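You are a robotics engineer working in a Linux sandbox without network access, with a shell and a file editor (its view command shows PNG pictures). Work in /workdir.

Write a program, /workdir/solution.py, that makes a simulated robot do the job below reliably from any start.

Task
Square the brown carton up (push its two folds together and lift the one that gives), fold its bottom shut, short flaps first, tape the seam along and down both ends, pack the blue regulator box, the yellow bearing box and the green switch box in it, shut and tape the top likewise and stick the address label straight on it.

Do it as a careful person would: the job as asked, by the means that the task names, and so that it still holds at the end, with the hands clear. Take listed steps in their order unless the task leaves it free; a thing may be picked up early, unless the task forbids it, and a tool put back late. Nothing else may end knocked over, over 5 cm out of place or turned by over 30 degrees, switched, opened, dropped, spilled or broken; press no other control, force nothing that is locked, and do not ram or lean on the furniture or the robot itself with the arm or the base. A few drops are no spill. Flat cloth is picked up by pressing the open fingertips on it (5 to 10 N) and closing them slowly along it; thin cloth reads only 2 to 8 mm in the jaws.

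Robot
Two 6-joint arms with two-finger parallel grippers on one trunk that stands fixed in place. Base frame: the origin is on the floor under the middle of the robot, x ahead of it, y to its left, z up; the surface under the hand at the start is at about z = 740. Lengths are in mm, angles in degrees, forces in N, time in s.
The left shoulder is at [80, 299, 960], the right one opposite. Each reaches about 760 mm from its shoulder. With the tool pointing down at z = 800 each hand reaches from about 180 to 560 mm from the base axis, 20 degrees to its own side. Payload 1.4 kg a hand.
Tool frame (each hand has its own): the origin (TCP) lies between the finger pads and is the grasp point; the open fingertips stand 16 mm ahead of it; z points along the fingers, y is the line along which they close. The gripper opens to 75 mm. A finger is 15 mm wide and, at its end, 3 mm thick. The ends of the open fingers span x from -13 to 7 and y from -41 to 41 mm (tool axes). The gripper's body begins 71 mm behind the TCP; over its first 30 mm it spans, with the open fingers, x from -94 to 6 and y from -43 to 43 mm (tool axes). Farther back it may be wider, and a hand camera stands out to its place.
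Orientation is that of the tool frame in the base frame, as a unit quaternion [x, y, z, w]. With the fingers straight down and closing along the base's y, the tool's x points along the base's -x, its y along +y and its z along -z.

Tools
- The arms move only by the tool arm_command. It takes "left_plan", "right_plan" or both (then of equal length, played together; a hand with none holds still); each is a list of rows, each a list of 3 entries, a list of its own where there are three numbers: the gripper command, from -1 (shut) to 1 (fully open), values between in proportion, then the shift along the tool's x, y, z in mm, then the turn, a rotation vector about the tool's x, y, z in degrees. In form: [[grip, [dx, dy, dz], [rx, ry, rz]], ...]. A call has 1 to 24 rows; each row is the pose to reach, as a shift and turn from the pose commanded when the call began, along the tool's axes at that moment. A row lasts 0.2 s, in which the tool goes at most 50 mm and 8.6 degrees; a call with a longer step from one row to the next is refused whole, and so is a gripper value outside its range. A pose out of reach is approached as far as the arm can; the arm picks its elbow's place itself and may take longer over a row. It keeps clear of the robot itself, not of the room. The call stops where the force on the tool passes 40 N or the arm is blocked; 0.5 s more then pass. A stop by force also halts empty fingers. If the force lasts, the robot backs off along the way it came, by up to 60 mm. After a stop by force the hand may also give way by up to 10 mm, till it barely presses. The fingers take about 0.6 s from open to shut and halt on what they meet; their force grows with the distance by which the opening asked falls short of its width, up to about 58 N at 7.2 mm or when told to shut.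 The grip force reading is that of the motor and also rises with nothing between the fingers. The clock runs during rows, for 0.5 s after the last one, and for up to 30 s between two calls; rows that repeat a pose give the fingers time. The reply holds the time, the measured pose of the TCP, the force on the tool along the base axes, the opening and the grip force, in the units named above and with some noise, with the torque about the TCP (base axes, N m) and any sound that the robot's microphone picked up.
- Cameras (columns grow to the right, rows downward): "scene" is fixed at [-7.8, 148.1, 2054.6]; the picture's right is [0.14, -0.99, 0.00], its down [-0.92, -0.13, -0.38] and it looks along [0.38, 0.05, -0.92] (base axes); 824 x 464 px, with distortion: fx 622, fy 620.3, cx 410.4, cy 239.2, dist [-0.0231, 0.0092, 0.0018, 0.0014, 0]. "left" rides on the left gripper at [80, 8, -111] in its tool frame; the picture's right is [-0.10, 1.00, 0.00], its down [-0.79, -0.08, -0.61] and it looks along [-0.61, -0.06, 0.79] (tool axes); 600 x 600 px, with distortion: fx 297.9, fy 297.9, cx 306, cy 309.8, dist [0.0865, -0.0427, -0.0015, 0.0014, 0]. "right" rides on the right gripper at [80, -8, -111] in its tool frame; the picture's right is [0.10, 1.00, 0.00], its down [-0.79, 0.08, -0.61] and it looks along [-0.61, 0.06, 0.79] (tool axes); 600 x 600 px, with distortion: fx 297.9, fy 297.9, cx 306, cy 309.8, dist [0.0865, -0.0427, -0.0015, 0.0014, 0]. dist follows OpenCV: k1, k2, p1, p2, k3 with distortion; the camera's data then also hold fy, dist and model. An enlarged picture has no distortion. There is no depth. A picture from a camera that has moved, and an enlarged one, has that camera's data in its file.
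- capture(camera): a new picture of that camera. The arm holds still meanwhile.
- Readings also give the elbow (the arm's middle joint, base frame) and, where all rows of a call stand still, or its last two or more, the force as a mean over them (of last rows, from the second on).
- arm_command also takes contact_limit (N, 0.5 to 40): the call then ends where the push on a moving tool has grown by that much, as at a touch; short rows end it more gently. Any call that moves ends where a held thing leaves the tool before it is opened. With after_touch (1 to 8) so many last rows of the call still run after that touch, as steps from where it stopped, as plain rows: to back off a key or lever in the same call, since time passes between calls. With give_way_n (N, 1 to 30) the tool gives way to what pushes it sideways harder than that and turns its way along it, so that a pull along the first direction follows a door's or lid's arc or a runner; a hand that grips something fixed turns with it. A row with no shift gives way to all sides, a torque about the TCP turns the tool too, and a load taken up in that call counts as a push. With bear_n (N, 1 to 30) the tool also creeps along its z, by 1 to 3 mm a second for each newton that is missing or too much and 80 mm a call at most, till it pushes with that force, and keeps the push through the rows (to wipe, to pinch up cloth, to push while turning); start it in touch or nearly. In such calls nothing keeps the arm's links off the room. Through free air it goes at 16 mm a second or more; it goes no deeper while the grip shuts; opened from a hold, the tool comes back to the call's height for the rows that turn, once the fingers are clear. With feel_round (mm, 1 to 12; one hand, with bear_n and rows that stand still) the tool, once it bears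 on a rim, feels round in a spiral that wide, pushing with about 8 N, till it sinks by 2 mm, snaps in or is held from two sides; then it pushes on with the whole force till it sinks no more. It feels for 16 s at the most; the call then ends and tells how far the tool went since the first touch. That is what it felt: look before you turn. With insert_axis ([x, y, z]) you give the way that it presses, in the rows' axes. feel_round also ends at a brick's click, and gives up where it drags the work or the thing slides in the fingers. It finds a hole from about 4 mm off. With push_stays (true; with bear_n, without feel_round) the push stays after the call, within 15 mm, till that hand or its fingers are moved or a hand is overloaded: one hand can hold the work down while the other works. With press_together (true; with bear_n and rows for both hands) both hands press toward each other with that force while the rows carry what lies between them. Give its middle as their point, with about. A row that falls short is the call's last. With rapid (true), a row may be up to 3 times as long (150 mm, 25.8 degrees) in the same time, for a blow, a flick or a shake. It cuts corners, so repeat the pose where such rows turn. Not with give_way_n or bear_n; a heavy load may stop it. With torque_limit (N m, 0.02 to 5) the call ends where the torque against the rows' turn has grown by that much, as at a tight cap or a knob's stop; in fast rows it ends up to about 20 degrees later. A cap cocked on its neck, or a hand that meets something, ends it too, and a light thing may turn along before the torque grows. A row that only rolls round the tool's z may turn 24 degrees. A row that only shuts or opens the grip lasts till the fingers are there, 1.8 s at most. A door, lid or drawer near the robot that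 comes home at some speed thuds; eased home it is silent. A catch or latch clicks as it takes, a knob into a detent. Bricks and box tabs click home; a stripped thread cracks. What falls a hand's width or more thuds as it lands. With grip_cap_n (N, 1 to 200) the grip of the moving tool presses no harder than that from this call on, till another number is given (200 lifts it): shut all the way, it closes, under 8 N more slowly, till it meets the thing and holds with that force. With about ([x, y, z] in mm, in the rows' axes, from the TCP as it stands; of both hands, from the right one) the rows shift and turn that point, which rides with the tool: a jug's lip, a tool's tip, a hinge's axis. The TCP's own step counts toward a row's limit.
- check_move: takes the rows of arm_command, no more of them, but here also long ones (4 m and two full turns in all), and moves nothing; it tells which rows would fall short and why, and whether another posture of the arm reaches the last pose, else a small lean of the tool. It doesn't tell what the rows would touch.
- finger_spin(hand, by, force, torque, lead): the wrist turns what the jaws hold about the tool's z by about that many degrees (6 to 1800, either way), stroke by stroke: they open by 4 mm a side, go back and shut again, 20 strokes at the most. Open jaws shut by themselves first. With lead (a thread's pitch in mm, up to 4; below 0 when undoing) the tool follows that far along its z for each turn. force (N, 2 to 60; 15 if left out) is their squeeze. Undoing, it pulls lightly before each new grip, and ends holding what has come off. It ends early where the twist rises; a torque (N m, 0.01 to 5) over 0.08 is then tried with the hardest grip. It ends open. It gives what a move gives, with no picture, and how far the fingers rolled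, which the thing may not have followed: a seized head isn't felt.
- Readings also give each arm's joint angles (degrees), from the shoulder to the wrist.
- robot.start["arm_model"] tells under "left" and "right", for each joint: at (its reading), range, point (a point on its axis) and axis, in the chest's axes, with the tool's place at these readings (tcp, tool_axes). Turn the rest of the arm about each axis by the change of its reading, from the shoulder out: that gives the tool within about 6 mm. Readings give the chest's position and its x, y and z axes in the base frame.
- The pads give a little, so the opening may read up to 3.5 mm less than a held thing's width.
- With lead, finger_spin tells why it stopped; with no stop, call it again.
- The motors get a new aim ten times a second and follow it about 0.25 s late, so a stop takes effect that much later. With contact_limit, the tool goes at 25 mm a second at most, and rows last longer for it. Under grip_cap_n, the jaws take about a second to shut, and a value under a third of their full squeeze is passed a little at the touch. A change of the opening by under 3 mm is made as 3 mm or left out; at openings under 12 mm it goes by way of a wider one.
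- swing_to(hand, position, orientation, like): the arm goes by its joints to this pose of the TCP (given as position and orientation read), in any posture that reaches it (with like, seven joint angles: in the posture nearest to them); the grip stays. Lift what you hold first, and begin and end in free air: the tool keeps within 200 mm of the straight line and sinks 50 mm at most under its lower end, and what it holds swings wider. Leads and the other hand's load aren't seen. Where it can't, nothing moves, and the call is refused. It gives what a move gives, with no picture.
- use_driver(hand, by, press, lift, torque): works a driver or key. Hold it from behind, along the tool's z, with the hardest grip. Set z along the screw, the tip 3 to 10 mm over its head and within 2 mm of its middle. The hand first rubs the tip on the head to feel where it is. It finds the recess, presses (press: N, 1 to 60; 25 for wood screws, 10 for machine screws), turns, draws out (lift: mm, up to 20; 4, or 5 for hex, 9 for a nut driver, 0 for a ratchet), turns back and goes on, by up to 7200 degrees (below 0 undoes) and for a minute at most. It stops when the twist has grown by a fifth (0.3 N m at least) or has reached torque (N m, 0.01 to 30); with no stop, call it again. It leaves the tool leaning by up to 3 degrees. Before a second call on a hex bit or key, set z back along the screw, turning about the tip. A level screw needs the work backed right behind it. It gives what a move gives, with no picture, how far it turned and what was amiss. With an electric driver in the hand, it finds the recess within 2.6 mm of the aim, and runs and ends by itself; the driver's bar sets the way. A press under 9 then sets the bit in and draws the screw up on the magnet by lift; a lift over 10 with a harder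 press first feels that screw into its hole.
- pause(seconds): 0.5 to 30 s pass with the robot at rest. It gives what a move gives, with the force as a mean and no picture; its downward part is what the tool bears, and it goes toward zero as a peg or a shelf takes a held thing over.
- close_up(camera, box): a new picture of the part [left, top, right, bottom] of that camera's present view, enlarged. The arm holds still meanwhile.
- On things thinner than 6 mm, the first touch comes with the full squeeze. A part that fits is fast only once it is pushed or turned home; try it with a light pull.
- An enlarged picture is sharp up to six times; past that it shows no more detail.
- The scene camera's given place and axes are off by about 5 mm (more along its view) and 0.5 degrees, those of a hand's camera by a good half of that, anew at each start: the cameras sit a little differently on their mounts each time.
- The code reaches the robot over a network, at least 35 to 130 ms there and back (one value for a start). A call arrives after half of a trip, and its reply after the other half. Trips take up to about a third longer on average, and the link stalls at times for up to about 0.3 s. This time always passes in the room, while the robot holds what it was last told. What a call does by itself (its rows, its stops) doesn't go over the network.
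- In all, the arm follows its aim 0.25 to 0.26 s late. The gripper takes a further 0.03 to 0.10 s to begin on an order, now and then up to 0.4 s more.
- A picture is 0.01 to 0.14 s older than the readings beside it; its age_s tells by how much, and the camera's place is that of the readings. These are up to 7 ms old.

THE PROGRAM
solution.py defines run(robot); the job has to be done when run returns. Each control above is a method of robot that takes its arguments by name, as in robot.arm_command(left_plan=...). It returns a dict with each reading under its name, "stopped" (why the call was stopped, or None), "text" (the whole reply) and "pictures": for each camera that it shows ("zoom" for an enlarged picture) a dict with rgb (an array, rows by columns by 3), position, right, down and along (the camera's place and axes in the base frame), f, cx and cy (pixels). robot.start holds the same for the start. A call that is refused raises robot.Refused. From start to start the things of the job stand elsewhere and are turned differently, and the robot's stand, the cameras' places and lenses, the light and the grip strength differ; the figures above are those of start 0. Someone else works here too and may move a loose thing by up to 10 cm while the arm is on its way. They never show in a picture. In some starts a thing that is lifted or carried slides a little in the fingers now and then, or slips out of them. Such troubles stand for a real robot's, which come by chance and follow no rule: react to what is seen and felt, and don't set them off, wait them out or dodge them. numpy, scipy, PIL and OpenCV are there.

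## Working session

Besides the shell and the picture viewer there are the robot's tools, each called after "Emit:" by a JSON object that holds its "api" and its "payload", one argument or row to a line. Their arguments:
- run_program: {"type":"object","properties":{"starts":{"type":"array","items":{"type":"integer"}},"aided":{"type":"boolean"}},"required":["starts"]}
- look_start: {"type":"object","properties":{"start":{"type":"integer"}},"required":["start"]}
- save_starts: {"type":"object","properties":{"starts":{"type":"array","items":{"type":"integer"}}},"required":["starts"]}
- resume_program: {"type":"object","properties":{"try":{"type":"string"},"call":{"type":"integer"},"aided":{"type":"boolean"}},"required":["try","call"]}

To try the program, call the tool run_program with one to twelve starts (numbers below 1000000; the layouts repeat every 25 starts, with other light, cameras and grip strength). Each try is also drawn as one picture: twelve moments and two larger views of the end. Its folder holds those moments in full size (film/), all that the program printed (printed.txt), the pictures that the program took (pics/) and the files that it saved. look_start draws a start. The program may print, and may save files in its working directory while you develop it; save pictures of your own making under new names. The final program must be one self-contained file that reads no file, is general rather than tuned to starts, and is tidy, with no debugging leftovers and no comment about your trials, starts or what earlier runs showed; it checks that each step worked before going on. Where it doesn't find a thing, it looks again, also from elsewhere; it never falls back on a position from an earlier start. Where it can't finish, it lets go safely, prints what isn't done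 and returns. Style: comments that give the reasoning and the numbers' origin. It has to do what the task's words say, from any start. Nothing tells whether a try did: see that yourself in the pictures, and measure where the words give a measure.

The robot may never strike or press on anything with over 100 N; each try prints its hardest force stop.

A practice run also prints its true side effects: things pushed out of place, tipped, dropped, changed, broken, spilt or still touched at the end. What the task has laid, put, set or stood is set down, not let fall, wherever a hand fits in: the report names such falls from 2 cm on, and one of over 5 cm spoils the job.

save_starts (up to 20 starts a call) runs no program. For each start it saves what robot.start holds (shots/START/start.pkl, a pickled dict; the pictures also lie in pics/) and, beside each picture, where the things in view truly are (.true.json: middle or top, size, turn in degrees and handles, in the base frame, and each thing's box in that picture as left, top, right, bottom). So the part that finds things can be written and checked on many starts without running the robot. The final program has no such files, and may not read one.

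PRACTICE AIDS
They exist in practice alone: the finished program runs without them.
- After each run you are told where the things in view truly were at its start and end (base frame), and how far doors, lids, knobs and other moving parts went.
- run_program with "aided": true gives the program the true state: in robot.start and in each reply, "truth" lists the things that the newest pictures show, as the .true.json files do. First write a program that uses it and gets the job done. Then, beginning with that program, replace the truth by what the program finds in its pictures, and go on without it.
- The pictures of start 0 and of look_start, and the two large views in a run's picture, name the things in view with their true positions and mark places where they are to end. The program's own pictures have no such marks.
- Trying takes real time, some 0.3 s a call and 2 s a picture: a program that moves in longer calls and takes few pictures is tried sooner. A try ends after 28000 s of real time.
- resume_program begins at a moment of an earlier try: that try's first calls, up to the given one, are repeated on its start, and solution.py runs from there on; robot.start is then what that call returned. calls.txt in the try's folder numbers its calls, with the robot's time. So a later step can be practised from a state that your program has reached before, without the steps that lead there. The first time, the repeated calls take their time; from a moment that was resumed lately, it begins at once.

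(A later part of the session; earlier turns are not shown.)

Emit:
{"api": "run_program", "payload": {
  "starts": [27,34,38,42,44,47,49,29,36,45],
  "aided": true
}}

```text
start 27: the program ran to its end; ended at 1744 s after 937 calls; force stops 0; side effects: none; picture: runs/079_start27/film.png
truly, at the start (base frame, mm): brown carton middle [517.0, 188.0, 742.0], turned -94.0 degrees; blue regulator box middle [379.0, 483.0, 760.0], turned 42.0 degrees; brown carton inside top [472.0, 191.0, 828.0], turned -94.0 degrees; yellow bearing box middle [663.0, 393.0, 755.0], turned 93.0 degrees; green switch box middle [616.0, 486.0, 757.0], turned -111.0 degrees; address label middle [740.0, -10.0, 815.0], turned -90.0 degrees; brown carton back bottom flap middle [412.0, 25.0, 752.0], turned to 0.0 degrees (shut 90.0, open 0.0); brown carton right bottom flap middle [414.0, -10.0, 745.0], turned to -0.0 degrees (shut 90.0, open 0.0); brown carton left bottom flap middle [430.0, 229.0, 749.0], turned to 0.0 degrees (shut 90.0, open 0.0); brown carton back wall middle [506.0, 19.0, 752.0], turned to 178.0 degrees (shut 90.0, open 0.0); brown carton front bottom flap middle [423.0, 195.0, 742.0], turned to 0.0 degrees (shut 90.0, open 0.0); brown carton left wall middle [519.0, 223.0, 749.0], turned to 2.0 degrees (shut 90.0, open 0.0); brown carton back top flap middle [599.0, 13.0, 752.0], turned to 0.0 degrees (shut 90.0, open 0.0); red tape gun middle [549.0, -196.0, 769.0], turned 10.0 degrees; brown carton left top flap middle [609.0, 217.0, 749.0], turned to 0.0 degrees (shut 90.0, open 0.0); brown carton front top flap middle [611.0, 182.0, 742.0], turned to 0.0 degrees (shut 90.0, open 0.0)
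truly, at the end (base frame, mm): brown carton middle [500.0, 222.0, 792.0], turned -91.0 degrees; address label middle [367.0, 241.0, 845.0], turned 0.0 degrees; brown carton back top flap middle [369.0, 223.0, 843.0], turned to 90.3 degrees (shut 90.0, open 0.0); brown carton left top flap middle [413.0, 301.0, 838.0], turned to 92.0 degrees (shut 90.0, open 0.0); brown carton back wall middle [326.0, 223.0, 792.0], turned to 90.1 degrees (shut 90.0, open 0.0); brown carton front top flap middle [456.0, 222.0, 843.0], turned to 90.3 degrees (shut 90.0, open 0.0); brown carton right top flap middle [412.0, 144.0, 839.0], turned to 90.7 degrees (shut 90.0, open 0.0); brown carton left wall middle [414.0, 344.0, 792.0], turned to 89.9 degrees (shut 90.0, open 0.0); brown carton right wall middle [412.0, 101.0, 792.0], turned to 89.9 degrees (shut 90.0, open 0.0); red tape gun middle [539.0, -204.0, 769.0], turned 10.0 degrees
truly, parts that move: brown carton back bottom flap turns from 90 (shut) to 0 (open) degrees: 0 at the start, -12.5 to 90.4 on the way, 90 at the end; brown carton right bottom flap turns from 90 (shut) to 0 (open) degrees: -0 at the start, -0 to 149.9 on the way, 89.7 at the end; brown carton left bottom flap turns from 90 (shut) to 0 (open) degrees: 0 at the start, 0 to 152.8 on the way, 89.7 at the end; brown carton back wall turns from 90 (shut) to 0 (open) degrees: 178 at the start, 45 to 178 on the way, 90.1 at the end; brown carton front bottom flap turns from 90 (shut) to 0 (open) degrees: 0 at the start, -1.4 to 90.4 on the way, 90 at the end; brown carton left wall turns from 90 (shut) to 0 (open) degrees: 2 at the start, 2 to 135 on the way, 89.9 at the end; brown carton back top flap turns from 90 (shut) to 0 (open) degrees: 0 at the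 start, -1.7 to 90.4 on the way, 90.3 at the end; brown carton left top flap turns from 90 (shut) to 0 (open) degrees: 0 at the start, -0.3 to 152.7 on the way, 92 at the end

start 34: the program ran to its end; ended at 1720 s after 989 calls; force stops 1, the hardest at 40 N; side effects: address label is still touched; picture: runs/079_start34/film.png
truly, at the start (base frame, mm): brown carton middle [405.0, 175.0, 742.0], turned -90.0 degrees; blue regulator box middle [307.0, 490.0, 760.0], turned 72.0 degrees; brown carton inside top [360.0, 175.0, 828.0], turned -90.0 degrees; yellow bearing box middle [430.0, 336.0, 755.0], turned 29.0 degrees; green switch box middle [608.0, 316.0, 757.0], turned 107.0 degrees; address label middle [640.0, -60.0, 815.0], turned -90.0 degrees; brown carton back bottom flap middle [311.0, 5.0, 752.0], turned to 0.0 degrees (shut 90.0, open 0.0); brown carton back wall middle [405.0, 5.0, 752.0], turned to 178.0 degrees (shut 90.0, open 0.0); brown carton front bottom flap middle [311.0, 175.0, 742.0], turned to 0.0 degrees (shut 90.0, open 0.0); brown carton left bottom flap middle [315.0, 210.0, 749.0], turned to 0.0 degrees (shut 90.0, open 0.0); brown carton left wall middle [405.0, 210.0, 749.0], turned to 2.0 degrees (shut 90.0, open 0.0); brown carton back top flap middle [499.0, 5.0, 752.0], turned to 0.0 degrees (shut 90.0, open 0.0); brown carton front top flap middle [499.0, 175.0, 742.0], turned to 0.0 degrees (shut 90.0, open 0.0); brown carton left top flap middle [495.0, 210.0, 749.0], turned to 0.0 degrees (shut 90.0, open 0.0); red tape gun middle [449.0, -246.0, 769.0], turned 10.0 degrees
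truly, at the end (base frame, mm): brown carton middle [482.0, 229.0, 792.0], turned -91.0 degrees; address label middle [512.0, -27.0, 1122.0], turned -59.0 degrees; brown carton back top flap middle [351.0, 225.0, 843.0], turned to 90.2 degrees (shut 90.0, open 0.0); brown carton left top flap middle [397.0, 306.0, 838.0], turned to 91.9 degrees (shut 90.0, open 0.0); brown carton back wall middle [308.0, 226.0, 792.0], turned to 91.7 degrees (shut 90.0, open 0.0); brown carton front top flap middle [439.0, 229.0, 843.0], turned to 90.3 degrees (shut 90.0, open 0.0); brown carton right top flap middle [393.0, 149.0, 839.0], turned to 90.6 degrees (shut 90.0, open 0.0); brown carton left wall middle [396.0, 349.0, 792.0], turned to 88.3 degrees (shut 90.0, open 0.0); brown carton right wall middle [394.0, 105.0, 792.0], turned to 88.3 degrees (shut 90.0, open 0.0); label feeder middle [665.0, -60.0, 777.0], turned -90.0 degrees
truly, parts that move: brown carton back bottom flap turns from 90 (shut) to 0 (open) degrees: 0 at the start, -12.8 to 90.4 on the way, 90 at the end; brown carton back wall turns from 90 (shut) to 0 (open) degrees: 178 at the start, 45 to 178 on the way, 91.7 at the end; brown carton front bottom flap turns from 90 (shut) to 0 (open) degrees: 0 at the start, 0 to 90.4 on the way, 90 at the end; brown carton left bottom flap turns from 90 (shut) to 0 (open) degrees: 0 at the start, 0 to 153.2 on the way, 89.7 at the end; brown carton left wall turns from 90 (shut) to 0 (open) degrees: 2 at the start, 2 to 135 on the way, 88.3 at the end; brown carton back top flap turns from 90 (shut) to 0 (open) degrees: 0 at the start, -1.6 to 90.3 on the way, 90.2 at the end; brown carton front top flap turns from 90 (shut) to 0 (open) degrees: 0 at the start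, -0.4 to 90.4 on the way, 90.3 at the end; brown carton left top flap turns from 90 (shut) to 0 (open) degrees: 0 at the start, -2.1 to 152.8 on the way, 91.9 at the end
move_gun: the jaws did not get the tape gun
pack: the green switch box has been moved
peel_label: the arm stopped: stopped in row 2 (right hand): the force on the tool passed its limit at 40 N (the readings are from after the stop); the commanded pose is now the measured one
peel_label: the label is not to be seen
peel_label: the label is not to be seen
peel_label: the label is not to be seen
peel_label: the label is not to be seen
peel_label: the label is not to be seen
peel_label: the label is not to be seen
UNFINISHED peel_label

start 38: the program ran to its end; ended at 1812 s after 1000 calls; force stops 0; side effects: none; picture: runs/079_start38/film.png
truly, at the start (base frame, mm): brown carton middle [454.0, 168.0, 742.0], turned -81.0 degrees; blue regulator box middle [299.0, 330.0, 760.0], turned -7.0 degrees; brown carton inside top [410.0, 161.0, 828.0], turned -81.0 degrees; yellow bearing box middle [342.0, 458.0, 755.0], turned -66.0 degrees; green switch box middle [424.0, 339.0, 757.0], turned -6.0 degrees; address label middle [725.0, -47.0, 815.0], turned -98.0 degrees; brown carton back bottom flap middle [388.0, -15.0, 752.0], turned to 0.0 degrees (shut 90.0, open 0.0); brown carton left bottom flap middle [360.0, 188.0, 749.0], turned to 0.0 degrees (shut 90.0, open 0.0); brown carton front bottom flap middle [361.0, 153.0, 742.0], turned to 0.0 degrees (shut 90.0, open 0.0); brown carton left wall middle [449.0, 203.0, 749.0], turned to 2.0 degrees (shut 90.0, open 0.0); brown carton back wall middle [481.0, 0.0, 752.0], turned to 178.0 degrees (shut 90.0, open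 0.0); brown carton left top flap middle [537.0, 217.0, 749.0], turned to 0.0 degrees (shut 90.0, open 0.0); brown carton front top flap middle [547.0, 182.0, 742.0], turned to 0.0 degrees (shut 90.0, open 0.0); red tape gun middle [409.0, -246.0, 769.0], turned 5.0 degrees; brown carton back top flap middle [573.0, 15.0, 752.0], turned to 0.0 degrees (shut 90.0, open 0.0); leaflet middle [712.0, 297.0, 873.0], turned -89.0 degrees
truly, at the end (base frame, mm): brown carton middle [516.0, -18.0, 792.0], turned -72.0 degrees; address label middle [725.0, -47.0, 815.0], turned -98.0 degrees; red tape gun middle [448.0, -464.0, 769.0], turned -89.0 degrees; brown carton right wall middle [471.0, -162.0, 792.0], turned to 88.9 degrees (shut 90.0, open 0.0); orange work shirt middle [702.0, -508.0, 784.0], its own corners (two of the hem, then the upper outer ends) [[710.0, -602.0, 743.0], [683.0, -498.0, 742.0], [831.0, -589.0, 752.0], [643.0, -577.0, 741.0]], the middle of its top edge [734.0, -398.0, 744.0], 12% lying open; brown carton right top flap middle [458.0, -121.0, 838.0], turned to 91.3 degrees (shut 90.0, open 0.0); brown carton left wall middle [396.0, 70.0, 792.0], turned to 88.9 degrees (shut 90.0, open 0.0); brown carton left top flap middle [410.0, 29.0, 838.0], turned to 91.9 degrees (shut 90.0, open 0.0); brown carton back top flap middle [393.0, -61.0, 843.0], turned to 90.3 degrees (shut 90.0, open 0.0); brown carton back wall middle [352.0, -74.0, 792.0], turned to 91.1 degrees (shut 90.0, open 0.0); brown carton front top flap middle [475.0, -31.0, 843.0], turned to 90.3 degrees (shut 90.0, open 0.0)
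truly, parts that move: brown carton back bottom flap turns from 90 (shut) to 0 (open) degrees: 0 at the start, -12.9 to 90.4 on the way, 90 at the end; brown carton left bottom flap turns from 90 (shut) to 0 (open) degrees: 0 at the start, -0.1 to 152.9 on the way, 89.7 at the end; brown carton front bottom flap turns from 90 (shut) to 0 (open) degrees: 0 at the start, 0 to 90.4 on the way, 90 at the end; brown carton left wall turns from 90 (shut) to 0 (open) degrees: 2 at the start, 2 to 135 on the way, 88.9 at the end; brown carton back wall turns from 90 (shut) to 0 (open) degrees: 178 at the start, 45 to 178 on the way, 91.1 at the end; brown carton left top flap turns from 90 (shut) to 0 (open) degrees: 0 at the start, -2.3 to 152.8 on the way, 91.9 at the end; brown carton front top flap turns from 90 (shut) to 0 (open) degrees: 0 at the start, -0.3 to 90.4 on the way, 90.3 at the end; brown carton back top flap turns from 90 (shut) to 0 (open) degrees: 0 at the start, -1.8 to 90.4 on the way, 90.3 at the end
pack: the yellow bearing box has been moved
UNFINISHED tape

start 42: the program ran to its end; ended at 1248 s after 681 calls; force stops 0; side effects: none; picture: runs/079_start42/film.png
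truly, at the start (base frame, mm): brown carton middle [459.0, 203.0, 742.0], turned -78.0 degrees; blue regulator box middle [553.0, 502.0, 760.0], turned 19.0 degrees; brown carton inside top [415.0, 193.0, 828.0], turned -78.0 degrees; yellow bearing box middle [620.0, 359.0, 755.0], turned 168.0 degrees; green switch box middle [710.0, 410.0, 757.0], turned 107.0 degrees; address label middle [754.0, -70.0, 815.0], turned -79.0 degrees; brown carton back bottom flap middle [403.0, 17.0, 752.0], turned to 0.0 degrees (shut 90.0, open 0.0); brown carton left bottom flap middle [364.0, 218.0, 749.0], turned to 0.0 degrees (shut 90.0, open 0.0); brown carton front bottom flap middle [367.0, 183.0, 742.0], turned to 0.0 degrees (shut 90.0, open 0.0); brown carton back wall middle [495.0, 37.0, 752.0], turned to 178.0 degrees (shut 90.0, open 0.0); brown carton left wall middle [451.0, 237.0, 749.0], turned to 2.0 degrees (shut 90.0, open 0.0); brown carton left top flap middle [539.0, 256.0, 749.0], turned to 0.0 degrees (shut 90.0, open 0.0); brown carton back top flap middle [587.0, 57.0, 752.0], turned to 0.0 degrees (shut 90.0, open 0.0); brown carton front top flap middle [551.0, 223.0, 742.0], turned to 0.0 degrees (shut 90.0, open 0.0)
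truly, at the end (base frame, mm): brown carton middle [566.0, -36.0, 876.0], turned 107.0 degrees; blue regulator box middle [553.0, 502.0, 760.0], turned 19.0 degrees; brown carton inside top [483.0, -61.0, 921.0], turned 107.0 degrees; yellow bearing box middle [620.0, 359.0, 755.0], turned 168.0 degrees; green switch box middle [710.0, 410.0, 757.0], turned 107.0 degrees; address label middle [754.0, -70.0, 815.0], turned -79.0 degrees; red tape gun middle [444.0, -471.0, 769.0], turned -90.0 degrees; brown carton left wall middle [518.0, -178.0, 876.0], turned to 90.6 degrees (shut 90.0, open 0.0); brown carton left top flap middle [518.0, -178.0, 787.0], turned to 0.0 degrees (shut 90.0, open 0.0); brown carton left bottom flap middle [505.0, -137.0, 922.0], turned to 91.8 degrees (shut 90.0, open 0.0); brown carton right wall middle [448.0, 55.0, 876.0], turned to 90.6 degrees (shut 90.0, open 0.0); brown carton right bottom flap middle [461.0, 14.0, 922.0], turned to 91.1 degrees (shut 90.0, open 0.0); brown carton back wall middle [400.0, -88.0, 876.0], turned to 89.4 degrees (shut 90.0, open 0.0); brown carton back bottom flap middle [442.0, -75.0, 927.0], turned to 90.3 degrees (shut 90.0, open 0.0); brown carton back top flap middle [400.0, -88.0, 783.0], turned to 0.4 degrees (shut 90.0, open 0.0); brown carton front bottom flap middle [525.0, -48.0, 927.0], turned to 90.3 degrees (shut 90.0, open 0.0)
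truly, parts that move: brown carton back bottom flap turns from 90 (shut) to 0 (open) degrees: 0 at the start, -13.5 to 90.4 on the way, 90.3 at the end; brown carton left bottom flap turns from 90 (shut) to 0 (open) degrees: 0 at the start, 0 to 152.3 on the way, 91.8 at the end; brown carton front bottom flap turns from 90 (shut) to 0 (open) degrees: 0 at the start, -1.3 to 90.4 on the way, 90.3 at the end; brown carton back wall turns from 90 (shut) to 0 (open) degrees: 178 at the start, 45 to 178 on the way, 89.4 at the end; brown carton left wall turns from 90 (shut) to 0 (open) degrees: 2 at the start, 2 to 135 on the way, 90.6 at the end; brown carton left top flap turns from 90 (shut) to 0 (open) degrees: 0 at the start, 0 to 0 on the way, 0 at the end; brown carton back top flap turns from 90 (shut) to 0 (open) degrees: 0 at the start, -0.7 to 2.5 on the way, 0.4 at the end; brown carton front top flap turns from 90 (shut) to 0 (open) degrees: 0 at the start, -1.1 to 8.3 on the way, 0 at the end
UNFINISHED tape

start 44: the program ran to its end; ended at 1284 s after 735 calls; force stops 0; side effects: none; picture: runs/079_start44/film.png
truly, at the start (base frame, mm): brown carton middle [471.0, 215.0, 742.0], turned -70.0 degrees; blue regulator box middle [438.0, 477.0, 760.0], turned -26.0 degrees; brown carton inside top [429.0, 200.0, 828.0], turned -70.0 degrees; yellow bearing box middle [539.0, 416.0, 755.0], turned 109.0 degrees; green switch box middle [655.0, 438.0, 757.0], turned -166.0 degrees; address label middle [740.0, 0.0, 815.0], turned -105.0 degrees; brown carton left bottom flap middle [374.0, 218.0, 749.0], turned to 0.0 degrees (shut 90.0, open 0.0); brown carton back bottom flap middle [441.0, 24.0, 752.0], turned to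 0.0 degrees (shut 90.0, open 0.0); brown carton right bottom flap middle [457.0, -8.0, 745.0], turned to -0.0 degrees (shut 90.0, open 0.0); brown carton front bottom flap middle [383.0, 183.0, 742.0], turned to 0.0 degrees (shut 90.0, open 0.0); brown carton left wall middle [459.0, 248.0, 749.0], turned to 2.0 degrees (shut 90.0, open 0.0); red tape gun middle [486.0, -162.0, 769.0], turned 19.0 degrees; brown carton back wall middle [529.0, 56.0, 752.0], turned to 178.0 degrees (shut 90.0, open 0.0); brown carton left top flap middle [543.0, 279.0, 749.0], turned to 0.0 degrees (shut 90.0, open 0.0); brown carton front top flap middle [559.0, 248.0, 742.0], turned to 0.0 degrees (shut 90.0, open 0.0); brown carton back top flap middle [617.0, 88.0, 752.0], turned to 0.0 degrees (shut 90.0, open 0.0)
truly, at the end (base frame, mm): brown carton middle [348.0, -66.0, 792.0], turned 106.0 degrees; blue regulator box middle [399.0, -50.0, 765.0], turned -73.0 degrees; brown carton inside top [431.0, -41.0, 748.0], turned 106.0 degrees; green switch box middle [463.0, -28.0, 761.0], turned 108.0 degrees; address label middle [740.0, 0.0, 815.0], turned -105.0 degrees; red tape gun middle [566.0, -421.0, 769.0], turned -176.0 degrees; orange work shirt middle [753.0, -459.0, 783.0], its own corners (two of the hem, then the upper outer ends) [[761.0, -552.0, 743.0], [734.0, -447.0, 742.0], [881.0, -538.0, 752.0], [693.0, -527.0, 741.0]], the middle of its top edge [785.0, -347.0, 744.0], 12% lying open; brown carton left wall middle [465.0, -157.0, 792.0], turned to 88.6 degrees (shut 90.0, open 0.0); brown carton left top flap middle [452.0, -115.0, 837.0], turned to 92.4 degrees (shut 90.0, open 0.0); brown carton right top flap middle [409.0, 36.0, 839.0], turned to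 89.7 degrees (shut 90.0, open 0.0); brown carton right wall middle [396.0, 77.0, 792.0], turned to 88.6 degrees (shut 90.0, open 0.0); brown carton left bottom flap middle [452.0, -115.0, 745.0], turned to 89.8 degrees (shut 90.0, open 0.0); brown carton back top flap middle [480.0, -23.0, 869.0], turned to 53.4 degrees (shut 90.0, open 0.0); brown carton front top flap middle [381.0, -56.0, 869.0], turned to 53.5 degrees (shut 90.0, open 0.0); brown carton back wall middle [513.0, -13.0, 792.0], turned to 91.4 degrees (shut 90.0, open 0.0); brown carton right bottom flap middle [409.0, 36.0, 745.0], turned to 89.8 degrees (shut 90.0, open 0.0)
truly, parts that move: brown carton left bottom flap turns from 90 (shut) to 0 (open) degrees: 0 at the start, -0.1 to 154 on the way, 89.8 at the end; brown carton back bottom flap turns from 90 (shut) to 0 (open) degrees: 0 at the start, -11.9 to 90.4 on the way, 90 at the end; brown carton right bottom flap turns from 90 (shut) to 0 (open) degrees: -0 at the start, -0 to 149.6 on the way, 89.8 at the end; brown carton front bottom flap turns from 90 (shut) to 0 (open) degrees: 0 at the start, 0 to 90.4 on the way, 90 at the end; brown carton left wall turns from 90 (shut) to 0 (open) degrees: 2 at the start, 2 to 135 on the way, 88.6 at the end; brown carton back wall turns from 90 (shut) to 0 (open) degrees: 178 at the start, 45 to 178 on the way, 91.4 at the end; brown carton left top flap turns from 90 (shut) to 0 (open) degrees: 0 at the start, -3.8 to 153.4 on the way, 92.4 at the end; brown carton front top flap turns from 90 (shut) to 0 (open) degrees: 0 at the start, -0.6 to 90.4 on the way, 53.5 at the end
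pack: the green switch box has been moved
fold_long_flap: the arm stopped: stopped in row 23 (left hand): the arm was blocked (hand on something outside); the commanded pose is now the measured one
tape: the arm stopped: stopped in row 14 (right hand): the held thing left the tool; the commanded pose is now the measured one
the tape gun has slipped out of the fingers
move_gun: something is in the right hand's way
move_gun: something is in the right hand's way
move_gun: something is in the right hand's way
move_gun: something is in the right hand's way
move_gun: something is in the right hand's way
move_gun: something is in the right hand's way
move_gun: something is in the right hand's way
UNFINISHED move_gun

start 47: the program ran to its end; ended at 1379 s after 734 calls; force stops 1, the hardest at 40 N; side effects: carton front top is still touched; picture: runs/079_start47/film.png
truly, at the start (base frame, mm): brown carton middle [515.0, 141.0, 742.0], turned -77.0 degrees; blue regulator box middle [451.0, 342.0, 760.0], turned -110.0 degrees; brown carton inside top [471.0, 131.0, 828.0], turned -77.0 degrees; yellow bearing box middle [477.0, 521.0, 755.0], turned 34.0 degrees; green switch box middle [633.0, 327.0, 757.0], turned -16.0 degrees; address label middle [765.0, -58.0, 815.0], turned -93.0 degrees; brown carton back bottom flap middle [460.0, -45.0, 752.0], turned to 0.0 degrees (shut 90.0, open 0.0); brown carton right bottom flap middle [472.0, -79.0, 745.0], turned to -0.0 degrees (shut 90.0, open 0.0); brown carton front bottom flap middle [423.0, 121.0, 742.0], turned to 0.0 degrees (shut 90.0, open 0.0); brown carton left bottom flap middle [420.0, 156.0, 749.0], turned to 0.0 degrees (shut 90.0, open 0.0); brown carton back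 wall middle [552.0, -25.0, 752.0], turned to 178.0 degrees (shut 90.0, open 0.0); brown carton left wall middle [507.0, 175.0, 749.0], turned to 2.0 degrees (shut 90.0, open 0.0); red tape gun middle [536.0, -214.0, 769.0], turned -6.0 degrees; brown carton left top flap middle [595.0, 195.0, 749.0], turned to 0.0 degrees (shut 90.0, open 0.0); brown carton back top flap middle [644.0, -4.0, 752.0], turned to 0.0 degrees (shut 90.0, open 0.0); brown carton front top flap middle [607.0, 161.0, 742.0], turned to 0.0 degrees (shut 90.0, open 0.0)
truly, at the end (base frame, mm): brown carton middle [234.0, -131.0, 773.0], turned 115.0 degrees; blue regulator box middle [293.0, -111.0, 761.0], turned 114.0 degrees; yellow bearing box middle [275.0, -123.0, 792.0], turned -154.0 degrees; address label middle [765.0, -58.0, 815.0], turned -93.0 degrees; brown carton back top flap middle [361.0, -54.0, 903.0], turned to 1.3 degrees (shut 90.0, open 0.0); brown carton left top flap middle [327.0, -169.0, 866.0], turned to 61.8 degrees (shut 90.0, open 0.0); brown carton front top flap middle [211.0, -131.0, 864.0], turned to 0.0 degrees (shut 90.0, open 0.0); brown carton back wall middle [385.0, -54.0, 812.0], turned to 91.3 degrees (shut 90.0, open 0.0); brown carton right top flap middle [266.0, -21.0, 830.0], turned to 89.8 degrees (shut 90.0, open 0.0); brown carton left wall middle [360.0, -203.0, 806.0], turned to 88.7 degrees (shut 90.0, open 0.0); brown carton right wall middle [259.0, 18.0, 780.0], turned to 88.7 degrees (shut 90.0, open 0.0); brown carton left bottom flap middle [353.0, -164.0, 755.0], turned to 89.7 degrees (shut 90.0, open 0.0); brown carton right bottom flap middle [289.0, -21.0, 739.0], turned to 89.7 degrees (shut 90.0, open 0.0); brown carton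 front bottom flap middle [284.0, -113.0, 734.0], turned to 90.0 degrees (shut 90.0, open 0.0); red tape gun middle [425.0, -459.0, 769.0], turned -89.0 degrees
truly, parts that move: brown carton back bottom flap turns from 90 (shut) to 0 (open) degrees: 0 at the start, -13.2 to 90.4 on the way, 90 at the end; brown carton right bottom flap turns from 90 (shut) to 0 (open) degrees: -0 at the start, -0 to 149.9 on the way, 89.7 at the end; brown carton front bottom flap turns from 90 (shut) to 0 (open) degrees: 0 at the start, 0 to 90.4 on the way, 90 at the end; brown carton left bottom flap turns from 90 (shut) to 0 (open) degrees: 0 at the start, 0 to 153.8 on the way, 89.7 at the end; brown carton back wall turns from 90 (shut) to 0 (open) degrees: 178 at the start, 45 to 178 on the way, 91.3 at the end; brown carton left wall turns from 90 (shut) to 0 (open) degrees: 2 at the start, 2 to 135 on the way, 88.7 at the end; brown carton left top flap turns from 90 (shut) to 0 (open) degrees: 0 at the start, -3.5 to 104.1 on the way, 61.8 at the end; brown carton back top flap turns from 90 (shut) to 0 (open) degrees: 0 at the start, -2 to 7.2 on the way, 1.3 at the end
pack: the arm stopped: stopped in row 3 (left hand): the force on the tool passed its limit at 40 N (the readings are from after the stop); the commanded pose is now the measured one
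pack: something is in the left hand's way
fold_long_flap: the arm stopped: stopped in row 24 (right hand): the arm was blocked (hand on something outside); the commanded pose is now the measured one
fold_long_flap: the arm stopped: stopped in row 24 (left hand): the arm was blocked (hand on something outside); the commanded pose is now the measured one
fold_long_flap: the arm stopped: stopped in row 24 (left hand): the arm was blocked (hand on something outside); the commanded pose is now the measured one
fold_long_flap: the arm stopped: stopped in row 24 (left hand): the arm was blocked (hand on something outside); the commanded pose is now the measured one
fold_long_flap: the arm stopped: stopped in row 24 (left hand): the arm was blocked (hand on something outside); the commanded pose is now the measured one
fold_long_flap: the arm stopped: stopped in row 24 (left hand): the arm was blocked (hand on something outside); the commanded pose is now the measured one
UNFINISHED fold_long_flap

start 49: the program ran to its end; ended at 1275 s after 735 calls; force stops 0; side effects: carton front top is still touched; picture: runs/079_start49/film.png
truly, at the start (base frame, mm): blue regulator box middle [536.0, 518.0, 760.0], turned -93.0 degrees; brown carton inside top [457.0, 159.0, 828.0], turned -98.0 degrees; yellow bearing box middle [525.0, 385.0, 755.0], turned -171.0 degrees; green switch box middle [692.0, 131.0, 757.0], turned 57.0 degrees; address label middle [781.0, -52.0, 815.0], turned -90.0 degrees; brown carton back bottom flap middle [384.0, -2.0, 752.0], turned to 0.0 degrees (shut 90.0, open 0.0); brown carton right bottom flap middle [383.0, -37.0, 745.0], turned to -0.0 degrees (shut 90.0, open 0.0); brown carton back wall middle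 [477.0, -15.0, 752.0], turned to 178.0 degrees (shut 90.0, open 0.0); brown carton front bottom flap middle [408.0, 166.0, 742.0], turned to 0.0 degrees (shut 90.0, open 0.0); brown carton left bottom flap middle [417.0, 200.0, 749.0], turned to 0.0 degrees (shut 90.0, open 0.0); dustpan middle [-40.0, 660.0, 832.0], turned 90.0 degrees; brown carton back top flap middle [570.0, -29.0, 752.0], turned to 0.0 degrees (shut 90.0, open 0.0); brown carton left wall middle [506.0, 188.0, 749.0], turned to 2.0 degrees (shut 90.0, open 0.0); brown carton front top flap middle [594.0, 139.0, 742.0], turned to 0.0 degrees (shut 90.0, open 0.0); brown carton left top flap middle [595.0, 175.0, 749.0], turned to 0.0 degrees (shut 90.0, open 0.0)
truly, at the end (base frame, mm): brown carton middle [217.0, 99.0, 746.0], turned 90.0 degrees; blue regulator box middle [258.0, 76.0, 739.0], turned -96.0 degrees; brown carton inside top [314.0, 99.0, 749.0], turned 90.0 degrees; yellow bearing box middle [238.0, 105.0, 766.0], turned 88.0 degrees; green switch box middle [573.0, 161.0, 757.0], turned 59.0 degrees; address label middle [781.0, -52.0, 815.0], turned -90.0 degrees; brown carton back top flap middle [358.0, 97.0, 915.0], turned to -46.1 degrees (shut 90.0, open 0.0); brown carton left top flap middle [250.0, -24.0, 867.0], turned to 0.2 degrees (shut 90.0, open 0.0); brown carton left wall middle [293.0, -24.0, 788.0], turned to 90.6 degrees (shut 90.0, open 0.0); brown carton right top flap middle [250.0, 219.0, 867.0], turned to 1.0 degrees (shut 90.0, open 0.0); brown carton back wall middle [369.0, 97.0, 829.0], turned to 89.4 degrees (shut 90.0, open 0.0); red tape gun middle [435.0, -468.0, 769.0], turned -90.0 degrees; brown carton left bottom flap middle [316.0,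 19.0, 747.0], turned to 89.7 degrees (shut 90.0, open 0.0); brown carton front top flap middle [174.0, 99.0, 830.0], turned to 3.3 degrees (shut 90.0, open 0.0); brown carton right wall middle [293.0, 220.0, 788.0], turned to 90.6 degrees (shut 90.0, open 0.0); brown carton back bottom flap middle [356.0, 97.0, 763.0], turned to 88.3 degrees (shut 90.0, open 0.0)
truly, parts that move: brown carton back bottom flap turns from 90 (shut) to 0 (open) degrees: 0 at the start, -13.6 to 90.4 on the way, 88.3 at the end; brown carton right bottom flap turns from 90 (shut) to 0 (open) degrees: -0 at the start, -0 to 150.1 on the way, 89.7 at the end; brown carton back wall turns from 90 (shut) to 0 (open) degrees: 178 at the start, 45 to 178 on the way, 89.4 at the end; brown carton front bottom flap turns from 90 (shut) to 0 (open) degrees: 0 at the start, -1.4 to 90.4 on the way, 90 at the end; brown carton left bottom flap turns from 90 (shut) to 0 (open) degrees: 0 at the start, 0 to 153.1 on the way, 89.7 at the end; brown carton back top flap turns from 90 (shut) to 0 (open) degrees: 0 at the start, -92.5 to 3 on the way, -46.1 at the end; brown carton left wall turns from 90 (shut) to 0 (open) degrees: 2 at the start, 2 to 135 on the way, 90.6 at the end; brown carton front top flap turns from 90 (shut) to 0 (open) degrees: 0 at the start, 0 to 8.2 on the way, 3.3 at the end
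pack: something is in the left hand's way
place: the carton is not to be seen
place: the carton is not to be seen
place: the carton is not to be seen
place: the carton is not to be seen
place: the carton is not to be seen
place: the carton is not to be seen
place: the carton is not to be seen
UNFINISHED place

start 29: the program ran to its end; ended at 1897 s after 1006 calls; force stops 0; side effects: none; picture: runs/079_start29/film.png
truly, at the start (base frame, mm): brown carton middle [405.0, 175.0, 742.0], turned -90.0 degrees; blue regulator box middle [514.0, 395.0, 760.0], turned -141.0 degrees; brown carton inside top [360.0, 175.0, 828.0], turned -90.0 degrees; yellow bearing box middle [368.0, 415.0, 755.0], turned -110.0 degrees; green switch box middle [628.0, 382.0, 757.0], turned -116.0 degrees; address label middle [640.0, -60.0, 815.0], turned -90.0 degrees; brown carton back bottom flap middle [311.0, 5.0, 752.0], turned to 0.0 degrees (shut 90.0, open 0.0); brown carton back wall middle [405.0, 5.0, 752.0], turned to 178.0 degrees (shut 90.0, open 0.0); brown carton front bottom flap middle [311.0, 175.0, 742.0], turned to 0.0 degrees (shut 90.0, open 0.0); brown carton back top flap middle [499.0, 5.0, 752.0], turned to 0.0 degrees (shut 90.0, open 0.0); brown carton left bottom flap middle [315.0, 210.0, 749.0], turned to 0.0 degrees (shut 90.0, open 0.0); brown carton left wall middle [405.0, 210.0, 749.0], turned to 2.0 degrees (shut 90.0, open 0.0); red tape gun middle [449.0, -246.0, 769.0], turned 10.0 degrees; brown carton front top flap middle [499.0, 175.0, 742.0], turned to 0.0 degrees (shut 90.0, open 0.0); brown carton left top flap middle [495.0, 210.0, 749.0], turned to 0.0 degrees (shut 90.0, open 0.0); boxed table fan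 middle [455.0, 725.0, 820.0], turned -90.0 degrees
truly, at the end (base frame, mm): brown carton middle [496.0, 238.0, 792.0], turned -86.0 degrees; address label middle [366.0, 242.0, 845.0], turned 4.0 degrees; brown carton back top flap middle [366.0, 227.0, 843.0], turned to 90.3 degrees (shut 90.0, open 0.0); brown carton left top flap middle [404.0, 310.0, 838.0], turned to 92.2 degrees (shut 90.0, open 0.0); brown carton back wall middle [322.0, 224.0, 792.0], turned to 90.7 degrees (shut 90.0, open 0.0); brown carton front top flap middle [453.0, 235.0, 843.0], turned to 90.3 degrees (shut 90.0, open 0.0); brown carton right top flap middle [414.0, 152.0, 839.0], turned to 90.2 degrees (shut 90.0, open 0.0); brown carton left wall middle [401.0, 353.0, 792.0], turned to 89.3 degrees (shut 90.0, open 0.0); brown carton right wall middle [417.0, 109.0, 792.0], turned to 89.3 degrees (shut 90.0, open 0.0); red tape gun middle [458.0, -252.0, 769.0], turned 10.0 degrees
truly, parts that move: brown carton back bottom flap turns from 90 (shut) to 0 (open) degrees: 0 at the start, -13.1 to 90.4 on the way, 90 at the end; brown carton back wall turns from 90 (shut) to 0 (open) degrees: 178 at the start, 45 to 178 on the way, 90.7 at the end; brown carton front bottom flap turns from 90 (shut) to 0 (open) degrees: 0 at the start, 0 to 90.4 on the way, 90 at the end; brown carton back top flap turns from 90 (shut) to 0 (open) degrees: 0 at the start, -1.6 to 90.4 on the way, 90.3 at the end; brown carton left bottom flap turns from 90 (shut) to 0 (open) degrees: 0 at the start, 0 to 152.4 on the way, 89.7 at the end; brown carton left wall turns from 90 (shut) to 0 (open) degrees: 2 at the start, 2 to 135 on the way, 89.3 at the end; brown carton front top flap turns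 from 90 (shut) to 0 (open) degrees: 0 at the start, -0.1 to 90.4 on the way, 90.3 at the end; brown carton left top flap turns from 90 (shut) to 0 (open) degrees: 0 at the start, -1.6 to 152.8 on the way, 92.2 at the end
tape: the gun did not get over the edge
pack: the blue regulator box has been moved
pack: the arm stopped: stopped in row 1 (left hand): the held thing left the tool; the commanded pose is now the measured one
the yellow bearing box has slipped out of the fingers
pack: the yellow bearing box has been moved
fold_long_flap: the arm stopped: stopped in row 23 (left hand): the arm was blocked (hand on something outside); the commanded pose is now the measured one

start 36: the program ran to its end; ended at 1609 s after 883 calls; force stops 0; side effects: none; picture: runs/079_start36/film.png
truly, at the start (base frame, mm): brown carton middle [449.0, 218.0, 742.0], turned -73.0 degrees; blue regulator box middle [662.0, 454.0, 760.0], turned 147.0 degrees; brown carton inside top [406.0, 206.0, 828.0], turned -73.0 degrees; yellow bearing box middle [572.0, 426.0, 755.0], turned 93.0 degrees; green switch box middle [678.0, 338.0, 757.0], turned 36.0 degrees; address label middle [737.0, -73.0, 815.0], turned -65.0 degrees; brown carton left bottom flap middle [353.0, 226.0, 749.0], turned to 0.0 degrees (shut 90.0, open 0.0); brown carton back bottom flap middle [407.0, 29.0, 752.0], turned to 0.0 degrees (shut 90.0, open 0.0); brown carton front bottom flap middle [359.0, 192.0, 742.0], turned to 0.0 degrees (shut 90.0, open 0.0); brown carton left wall middle [439.0, 252.0, 749.0], turned to 2.0 degrees (shut 90.0, open 0.0); brown carton right bottom flap middle [421.0, -4.0, 745.0], turned to -0.0 degrees (shut 90.0, open 0.0); brown carton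 back wall middle [497.0, 55.0, 752.0], turned to 178.0 degrees (shut 90.0, open 0.0); brown carton left top flap middle [525.0, 278.0, 749.0], turned to 0.0 degrees (shut 90.0, open 0.0); brown carton front top flap middle [539.0, 245.0, 742.0], turned to 0.0 degrees (shut 90.0, open 0.0); brown carton back top flap middle [587.0, 82.0, 752.0], turned to 0.0 degrees (shut 90.0, open 0.0); red tape gun middle [504.0, -223.0, 769.0], turned 8.0 degrees
truly, at the end (base frame, mm): brown carton middle [497.0, 226.0, 792.0], turned -89.0 degrees; address label middle [367.0, 243.0, 845.0], turned 1.0 degrees; brown carton back top flap middle [366.0, 222.0, 843.0], turned to 90.2 degrees (shut 90.0, open 0.0); brown carton left top flap middle [409.0, 302.0, 838.0], turned to 92.0 degrees (shut 90.0, open 0.0); brown carton back wall middle [323.0, 222.0, 792.0], turned to 90.5 degrees (shut 90.0, open 0.0); brown carton front top flap middle [454.0, 225.0, 843.0], turned to 90.3 degrees (shut 90.0, open 0.0); brown carton right top flap middle [411.0, 145.0, 839.0], turned to 90.4 degrees (shut 90.0, open 0.0); brown carton left wall middle [408.0, 345.0, 792.0], turned to 89.5 degrees (shut 90.0, open 0.0); brown carton right wall middle [412.0, 102.0, 792.0], turned to 89.5 degrees (shut 90.0, open 0.0); red tape gun middle [500.0, -224.0, 769.0], turned 9.0 degrees
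truly, parts that move: brown carton left bottom flap turns from 90 (shut) to 0 (open) degrees: 0 at the start, -0.1 to 152.9 on the way, 89.7 at the end; brown carton back bottom flap turns from 90 (shut) to 0 (open) degrees: 0 at the start, -13.8 to 90.4 on the way, 90 at the end; brown carton front bottom flap turns from 90 (shut) to 0 (open) degrees: 0 at the start, 0 to 90.4 on the way, 90 at the end; brown carton left wall turns from 90 (shut) to 0 (open) degrees: 2 at the start, 2 to 135 on the way, 89.5 at the end; brown carton right bottom flap turns from 90 (shut) to 0 (open) degrees: -0 at the start, -0 to 150.1 on the way, 89.7 at the end; brown carton back wall turns from 90 (shut) to 0 (open) degrees: 178 at the start, 45 to 178 on the way, 90.5 at the end; brown carton left top flap turns from 90 (shut) to 0 (open) degrees: 0 at the start, -1.5 to 152.8 on the way, 92 at the end; brown carton front top flap turns from 90 (shut) to 0 (open) degrees: 0 at the start, -0.4 to 90.4 on the way, 90.3 at the end

start 45: the program ran to its end; ended at 1169 s after 606 calls; force stops 0; side effects: none; picture: runs/079_start45/film.png
truly, at the start (base frame, mm): brown carton middle [377.0, 165.0, 742.0], turned -68.0 degrees; blue regulator box middle [323.0, 453.0, 760.0], turned 159.0 degrees; brown carton inside top [336.0, 149.0, 828.0], turned -68.0 degrees; yellow bearing box middle [486.0, 378.0, 755.0], turned 78.0 degrees; green switch box middle [596.0, 474.0, 757.0], turned -150.0 degrees; address label middle [646.0, -54.0, 815.0], turned -98.0 degrees; brown carton back bottom flap middle [353.0, -27.0, 752.0], turned to 0.0 degrees (shut 90.0, open 0.0); brown carton front bottom flap middle [290.0, 130.0, 742.0], turned to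 0.0 degrees (shut 90.0, open 0.0); brown carton back wall middle [441.0, 8.0, 752.0], turned to 178.0 degrees (shut 90.0, open 0.0); brown carton left bottom flap middle [281.0, 164.0, 749.0], turned to 0.0 degrees (shut 90.0, open 0.0); brown carton left wall middle [364.0, 198.0, 749.0], turned to 2.0 degrees (shut 90.0, open 0.0); brown carton left top flap middle [448.0, 231.0, 749.0], turned to 0.0 degrees (shut 90.0, open 0.0); brown carton back top flap middle [528.0, 43.0, 752.0], turned to 0.0 degrees (shut 90.0, open 0.0); brown carton front top flap middle [464.0, 200.0, 742.0], turned to 0.0 degrees (shut 90.0, open 0.0); red tape gun middle [452.0, -246.0, 769.0], turned 15.0 degrees; label feeder middle [672.0, -58.0, 777.0], turned -98.0 degrees
truly, at the end (base frame, mm): blue regulator box middle [323.0, 453.0, 760.0], turned 159.0 degrees; yellow bearing box middle [486.0, 378.0, 755.0], turned 78.0 degrees; green switch box middle [596.0, 474.0, 757.0], turned -150.0 degrees; address label middle [646.0, -54.0, 815.0], turned -98.0 degrees; brown carton back wall middle [468.0, 2.0, 954.0], turned to 89.9 degrees (shut 90.0, open 0.0); brown carton back top flap middle [385.0, -1.0, 912.0], turned to 0.7 degrees (shut 90.0, open 0.0); brown carton right top flap middle [424.0, 122.0, 836.0], turned to 0.3 degrees (shut 90.0, open 0.0); brown carton right wall middle [504.0, 125.0, 877.0], turned to 90.1 degrees (shut 90.0, open 0.0); brown carton back bottom flap middle [533.0, 3.0, 938.0], turned to 90.3 degrees (shut 90.0, open 0.0); brown carton right bottom flap middle [546.0, 83.0, 897.0], turned to 91.1 degrees (shut 90.0, open 0.0); brown carton left wall middle [511.0, -119.0, 877.0], turned to 90.1 degrees (shut 90.0, open 0.0); brown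 carton left top flap middle [430.0, -121.0, 836.0], turned to 0.1 degrees (shut 90.0, open 0.0); brown carton front bottom flap middle [572.0, 5.0, 860.0], turned to 90.3 degrees (shut 90.0, open 0.0); brown carton front top flap middle [462.0, 2.0, 759.0], turned to 2.8 degrees (shut 90.0, open 0.0)
truly, parts that move: brown carton back bottom flap turns from 90 (shut) to 0 (open) degrees: 0 at the start, -12.9 to 90.5 on the way, 90.3 at the end; brown carton front bottom flap turns from 90 (shut) to 0 (open) degrees: 0 at the start, 0 to 90.5 on the way, 90.3 at the end; brown carton back wall turns from 90 (shut) to 0 (open) degrees: 178 at the start, 45 to 178 on the way, 89.9 at the end; brown carton left bottom flap turns from 90 (shut) to 0 (open) degrees: 0 at the start, 0 to 152.5 on the way, 91.1 at the end; brown carton left wall turns from 90 (shut) to 0 (open) degrees: 2 at the start, 2 to 135 on the way, 90.1 at the end; brown carton left top flap turns from 90 (shut) to 0 (open) degrees: 0 at the start, 0 to 0.1 on the way, 0.1 at the end; brown carton back top flap turns from 90 (shut) to 0 (open) degrees: 0 at the start, -1.1 to 2.9 on the way, 0.7 at the end; brown carton front top flap turns from 90 (shut) to 0 (open) degrees: 0 at the start, -0.8 to 7.1 on the way, 2.8 at the end
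tumble: the carton is not to be seen
tumble: the carton is not to be seen
tumble: the carton is not to be seen
tumble: the carton is not to be seen
tumble: the carton is not to be seen
tumble: the carton is not to be seen
UNFINISHED tumble
```

```bash
cd /workdir && cp -r src src_079
cat dev/lg.sh; ls runs/079_start27 | head -30
```

```text
#!/bin/bash
# lg.sh TRY [pattern] : short logs of all starts of a try (default: no move lines)
for d in /workdir/runs/$1_start*; do echo "== $(basename $d)"; if [ -z "$2" ]; then grep -v '^    [0-9]\|^    colour\|roller' $d/log.txt; else grep -E "$2" $d/log.txt; fi | cut -c1-${W:-190} | tail -${N:-60}; done
cal0035.pkl
cal0106.pkl
calls.txt
film
film.png
in0531.jpg
in0573.jpg
in0615.jpg
log.txt
mark0001.pkl
mark0009.pkl
mark0036.pkl
mark0043.pkl
mark0060.pkl
mark0063.pkl
mark0077.pkl
mark0083.pkl
mark0107.pkl
mark0122.pkl
mark0127.pkl
mark0141.pkl
mark0147.pkl
mark0161.pkl
mark0167.pkl
mark0177.pkl
mark0182.pkl
mark0193.pkl
mark0199.pkl
mark0211.pkl
mark0217.pkl
```

View /workdir/runs/079_start27/film.png

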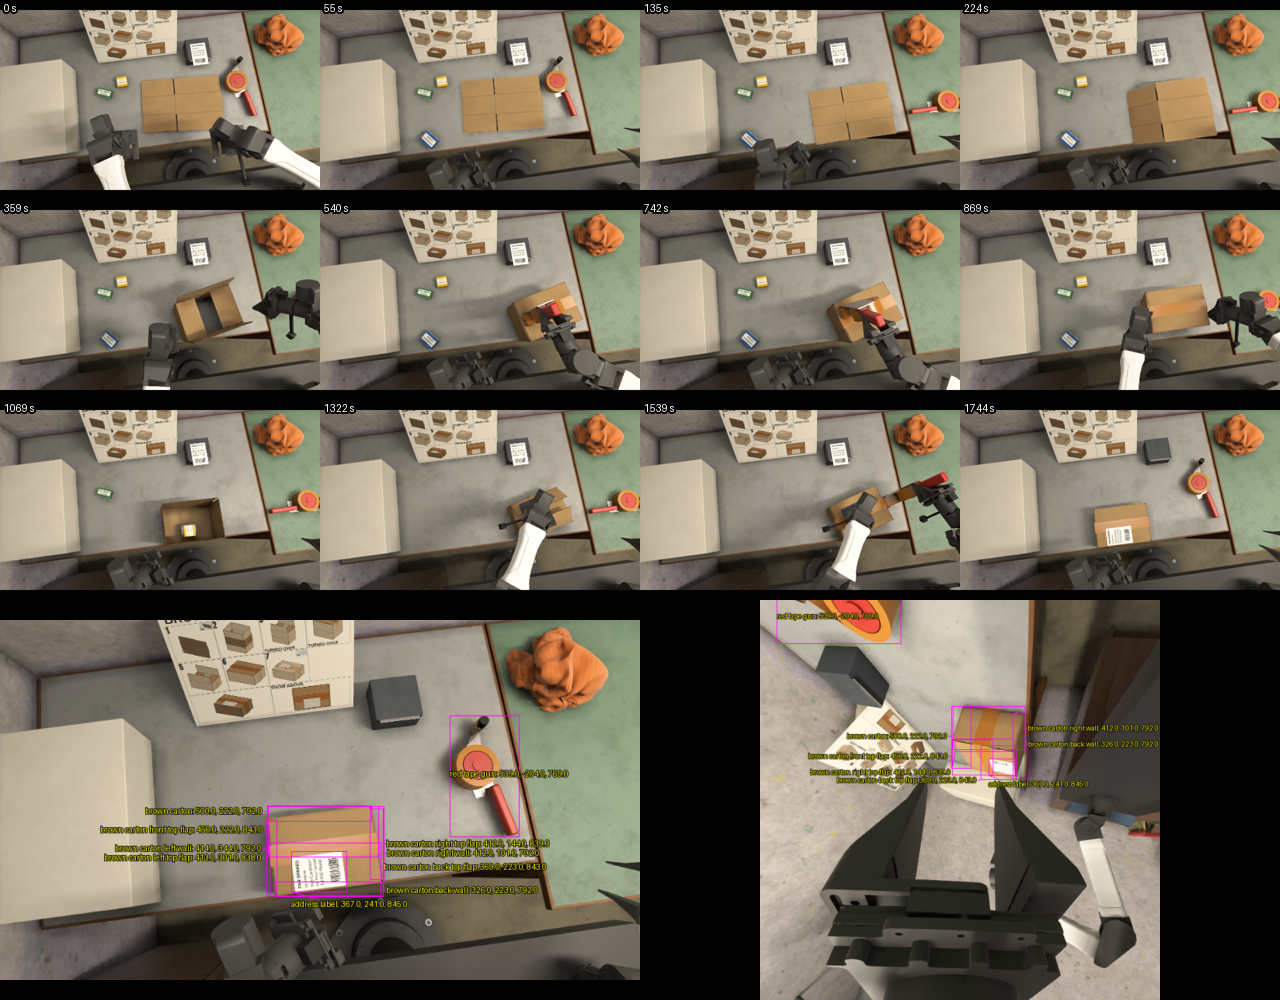

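```bash
cd /workdir && for s in 38 42; do echo "=== $s"; grep -E 'STEP.*(tape|place|move_gun)|tape \[|colour tape|!!|##|GUN true' runs/079_start$s/log.txt | cut -c1-150 | grep -v 'STEP.*\(move_gun\|place\)' | tail -62; done
```

```text
=== 38
  tape [np.False_, np.True_, np.True_]
    colour tape 0.54
    colour tape 0.95
    colour tape 1.0
  tape [np.False_, np.True_, np.True_]
     !! 840 heard: rip
     !! 841 heard: rip, snap, rip
         roller GUN true [  12.1 -230.6  108. ] yaw 10 read [   6.2 -207.3  108.6] old
     !! 843 heard: rip
     !! 846 heard: rip, rip, rip
     !! 849 heard: rip, rip, rip
         roller GUN true [-25.6  45.1 158. ] yaw -171 read [  4.9  62.3 158.1] old
     !! 851 heard: rip, snap
STEP 858 t=1558 [23] tape  #4
    colour tape 0.57
    colour tape 0.95
    colour tape 1.0
  tape [np.False_, np.True_, np.True_]
    colour tape 0.57
    colour tape 0.95
    colour tape 1.0
  tape [np.False_, np.True_, np.True_]
     !! 887 heard: rip
     !! 888 heard: rip, snap, rip, rip
         roller GUN true [  10.  -231.2  108. ] yaw 12 read [   4.1 -206.6  108.8] old
     !! 893 heard: rip, rip, rip
     !! 896 heard: rip, rip, rip
         roller GUN true [-26.9  43.3 158. ] yaw -171 read [  4.   61.6 158.1] old
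     !! 898 heard: rip, snap
STEP 905 t=1642 [23] tape  #5
    colour tape 0.56
    colour tape 0.95
    colour tape 1.0
  tape [np.False_, np.True_, np.True_]
    colour tape 0.56
    colour tape 0.95
    colour tape 1.0
  tape [np.False_, np.True_, np.True_]
     !! 934 heard: rip
     !! 935 heard: rip, snap, rip
         roller GUN true [  11.2 -230.4  108. ] yaw 10 read [   5.9 -206.9  109. ] old
     !! 941 heard: rip, rip, rip
     !! 944 heard: rip, rip, rip
         roller GUN true [-26.9  43.3 158. ] yaw -173 read [  4.5  60.9 157.7] old
     !! 946 heard: rip, snap
STEP 953 t=1727 [23] tape  #6
    colour tape 0.65
    colour tape 0.95
    colour tape 1.0
  tape [np.False_, np.True_, np.True_]
    colour tape 0.65
    colour tape 0.95
    colour tape 1.0
  tape [np.False_, np.True_, np.True_]
     !! 982 heard: rip
     !! 983 heard: rip, snap, rip
         roller GUN true [  11.2 -230.4  108. ] yaw 10 read [   5.2 -206.5  109.1] old
     !! 988 heard: rip, rip, rip
     !! 991 heard: rip, rip, rip
         roller GUN true [-26.1  42.2 158. ] yaw -169 read [  4.7  60.3 158.2] old
     !! 993 heard: rip, snap
  ## UNFINISHED tape
=== 42
STEP 453 t=843 [13] tape  #3
    colour tape 0.61
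    colour tape 0.24
    colour tape 1.0
  tape [np.False_, np.False_, np.True_]
    colour tape 0.61
    colour tape 0.24
    colour tape 1.0
  tape [np.False_, np.False_, np.True_]
     !! 483 heard: rip
         roller GUN true [   3.2 -215.3  100.5] yaw 5 read [   4.8 -209.5  104.7] 
     !! 490 heard: rip, rip, rip
     !! 493 heard: rip, rip, rip
         roller GUN true [  3.8  63.7 157.5] yaw -175 read [  4.6  61.6 160.3] 
     !! 495 heard: rip, snap
STEP 502 t=929 [13] tape  #4
    colour tape 0.27
    colour tape 0.28
    colour tape 1.0
  tape [np.False_, np.False_, np.True_]
    colour tape 0.61
    colour tape 0.22
    colour tape 1.0
  tape [np.False_, np.False_, np.True_]
     !! 549 heard: rip
         roller GUN true [   1.9 -216.    99.5] yaw 3 read [   4.5 -209.9  103.5] 
     !! 552 heard: rip
     !! 555 heard: rip, rip, rip
     !! 558 heard: rip, rip, rip
         roller GUN true [  2.5  63.  157.5] yaw -172 read [  4.1  61.5 161.4] 
     !! 560 heard: rip, snap
STEP 567 t=1044 [13] tape  #5
    colour tape 0.47
    colour tape 0.26
    colour tape 1.0
  tape [np.False_, np.False_, np.True_]
    colour tape 0.47
    colour tape 0.26
    colour tape 1.0
  tape [np.False_, np.False_, np.True_]
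     !! 597 heard: rip
         roller GUN true [   5.1 -215.9   99.5] yaw 7 read [   5.9 -210.4  104.4] 
     !! 603 heard: rip, rip, rip
     !! 606 heard: rip, rip, rip
         roller GUN true [  1.6  63.3 157.5] yaw -174 read [  4.1  61.2 161.3] 
     !! 608 heard: rip, snap
STEP 615 t=1130 [13] tape  #6
    colour tape 0.37
    colour tape 0.28
    colour tape 1.0
  tape [np.False_, np.False_, np.True_]
    colour tape 0.48
    colour tape 0.22
    colour tape 1.0
  tape [np.False_, np.False_, np.True_]
     !! 662 heard: rip
         roller GUN true [   2.8 -215.1   99.5] yaw 6 read [   5.2 -209.8  104. ] 
     !! 669 heard: rip, rip, rip
     !! 672 heard: rip, rip, rip
         roller GUN true [  1.4  63.  157.5] yaw -173 read [  4.1  61.6 161.5] 
     !! 674 heard: rip, snap
  ## UNFINISHED tape
```

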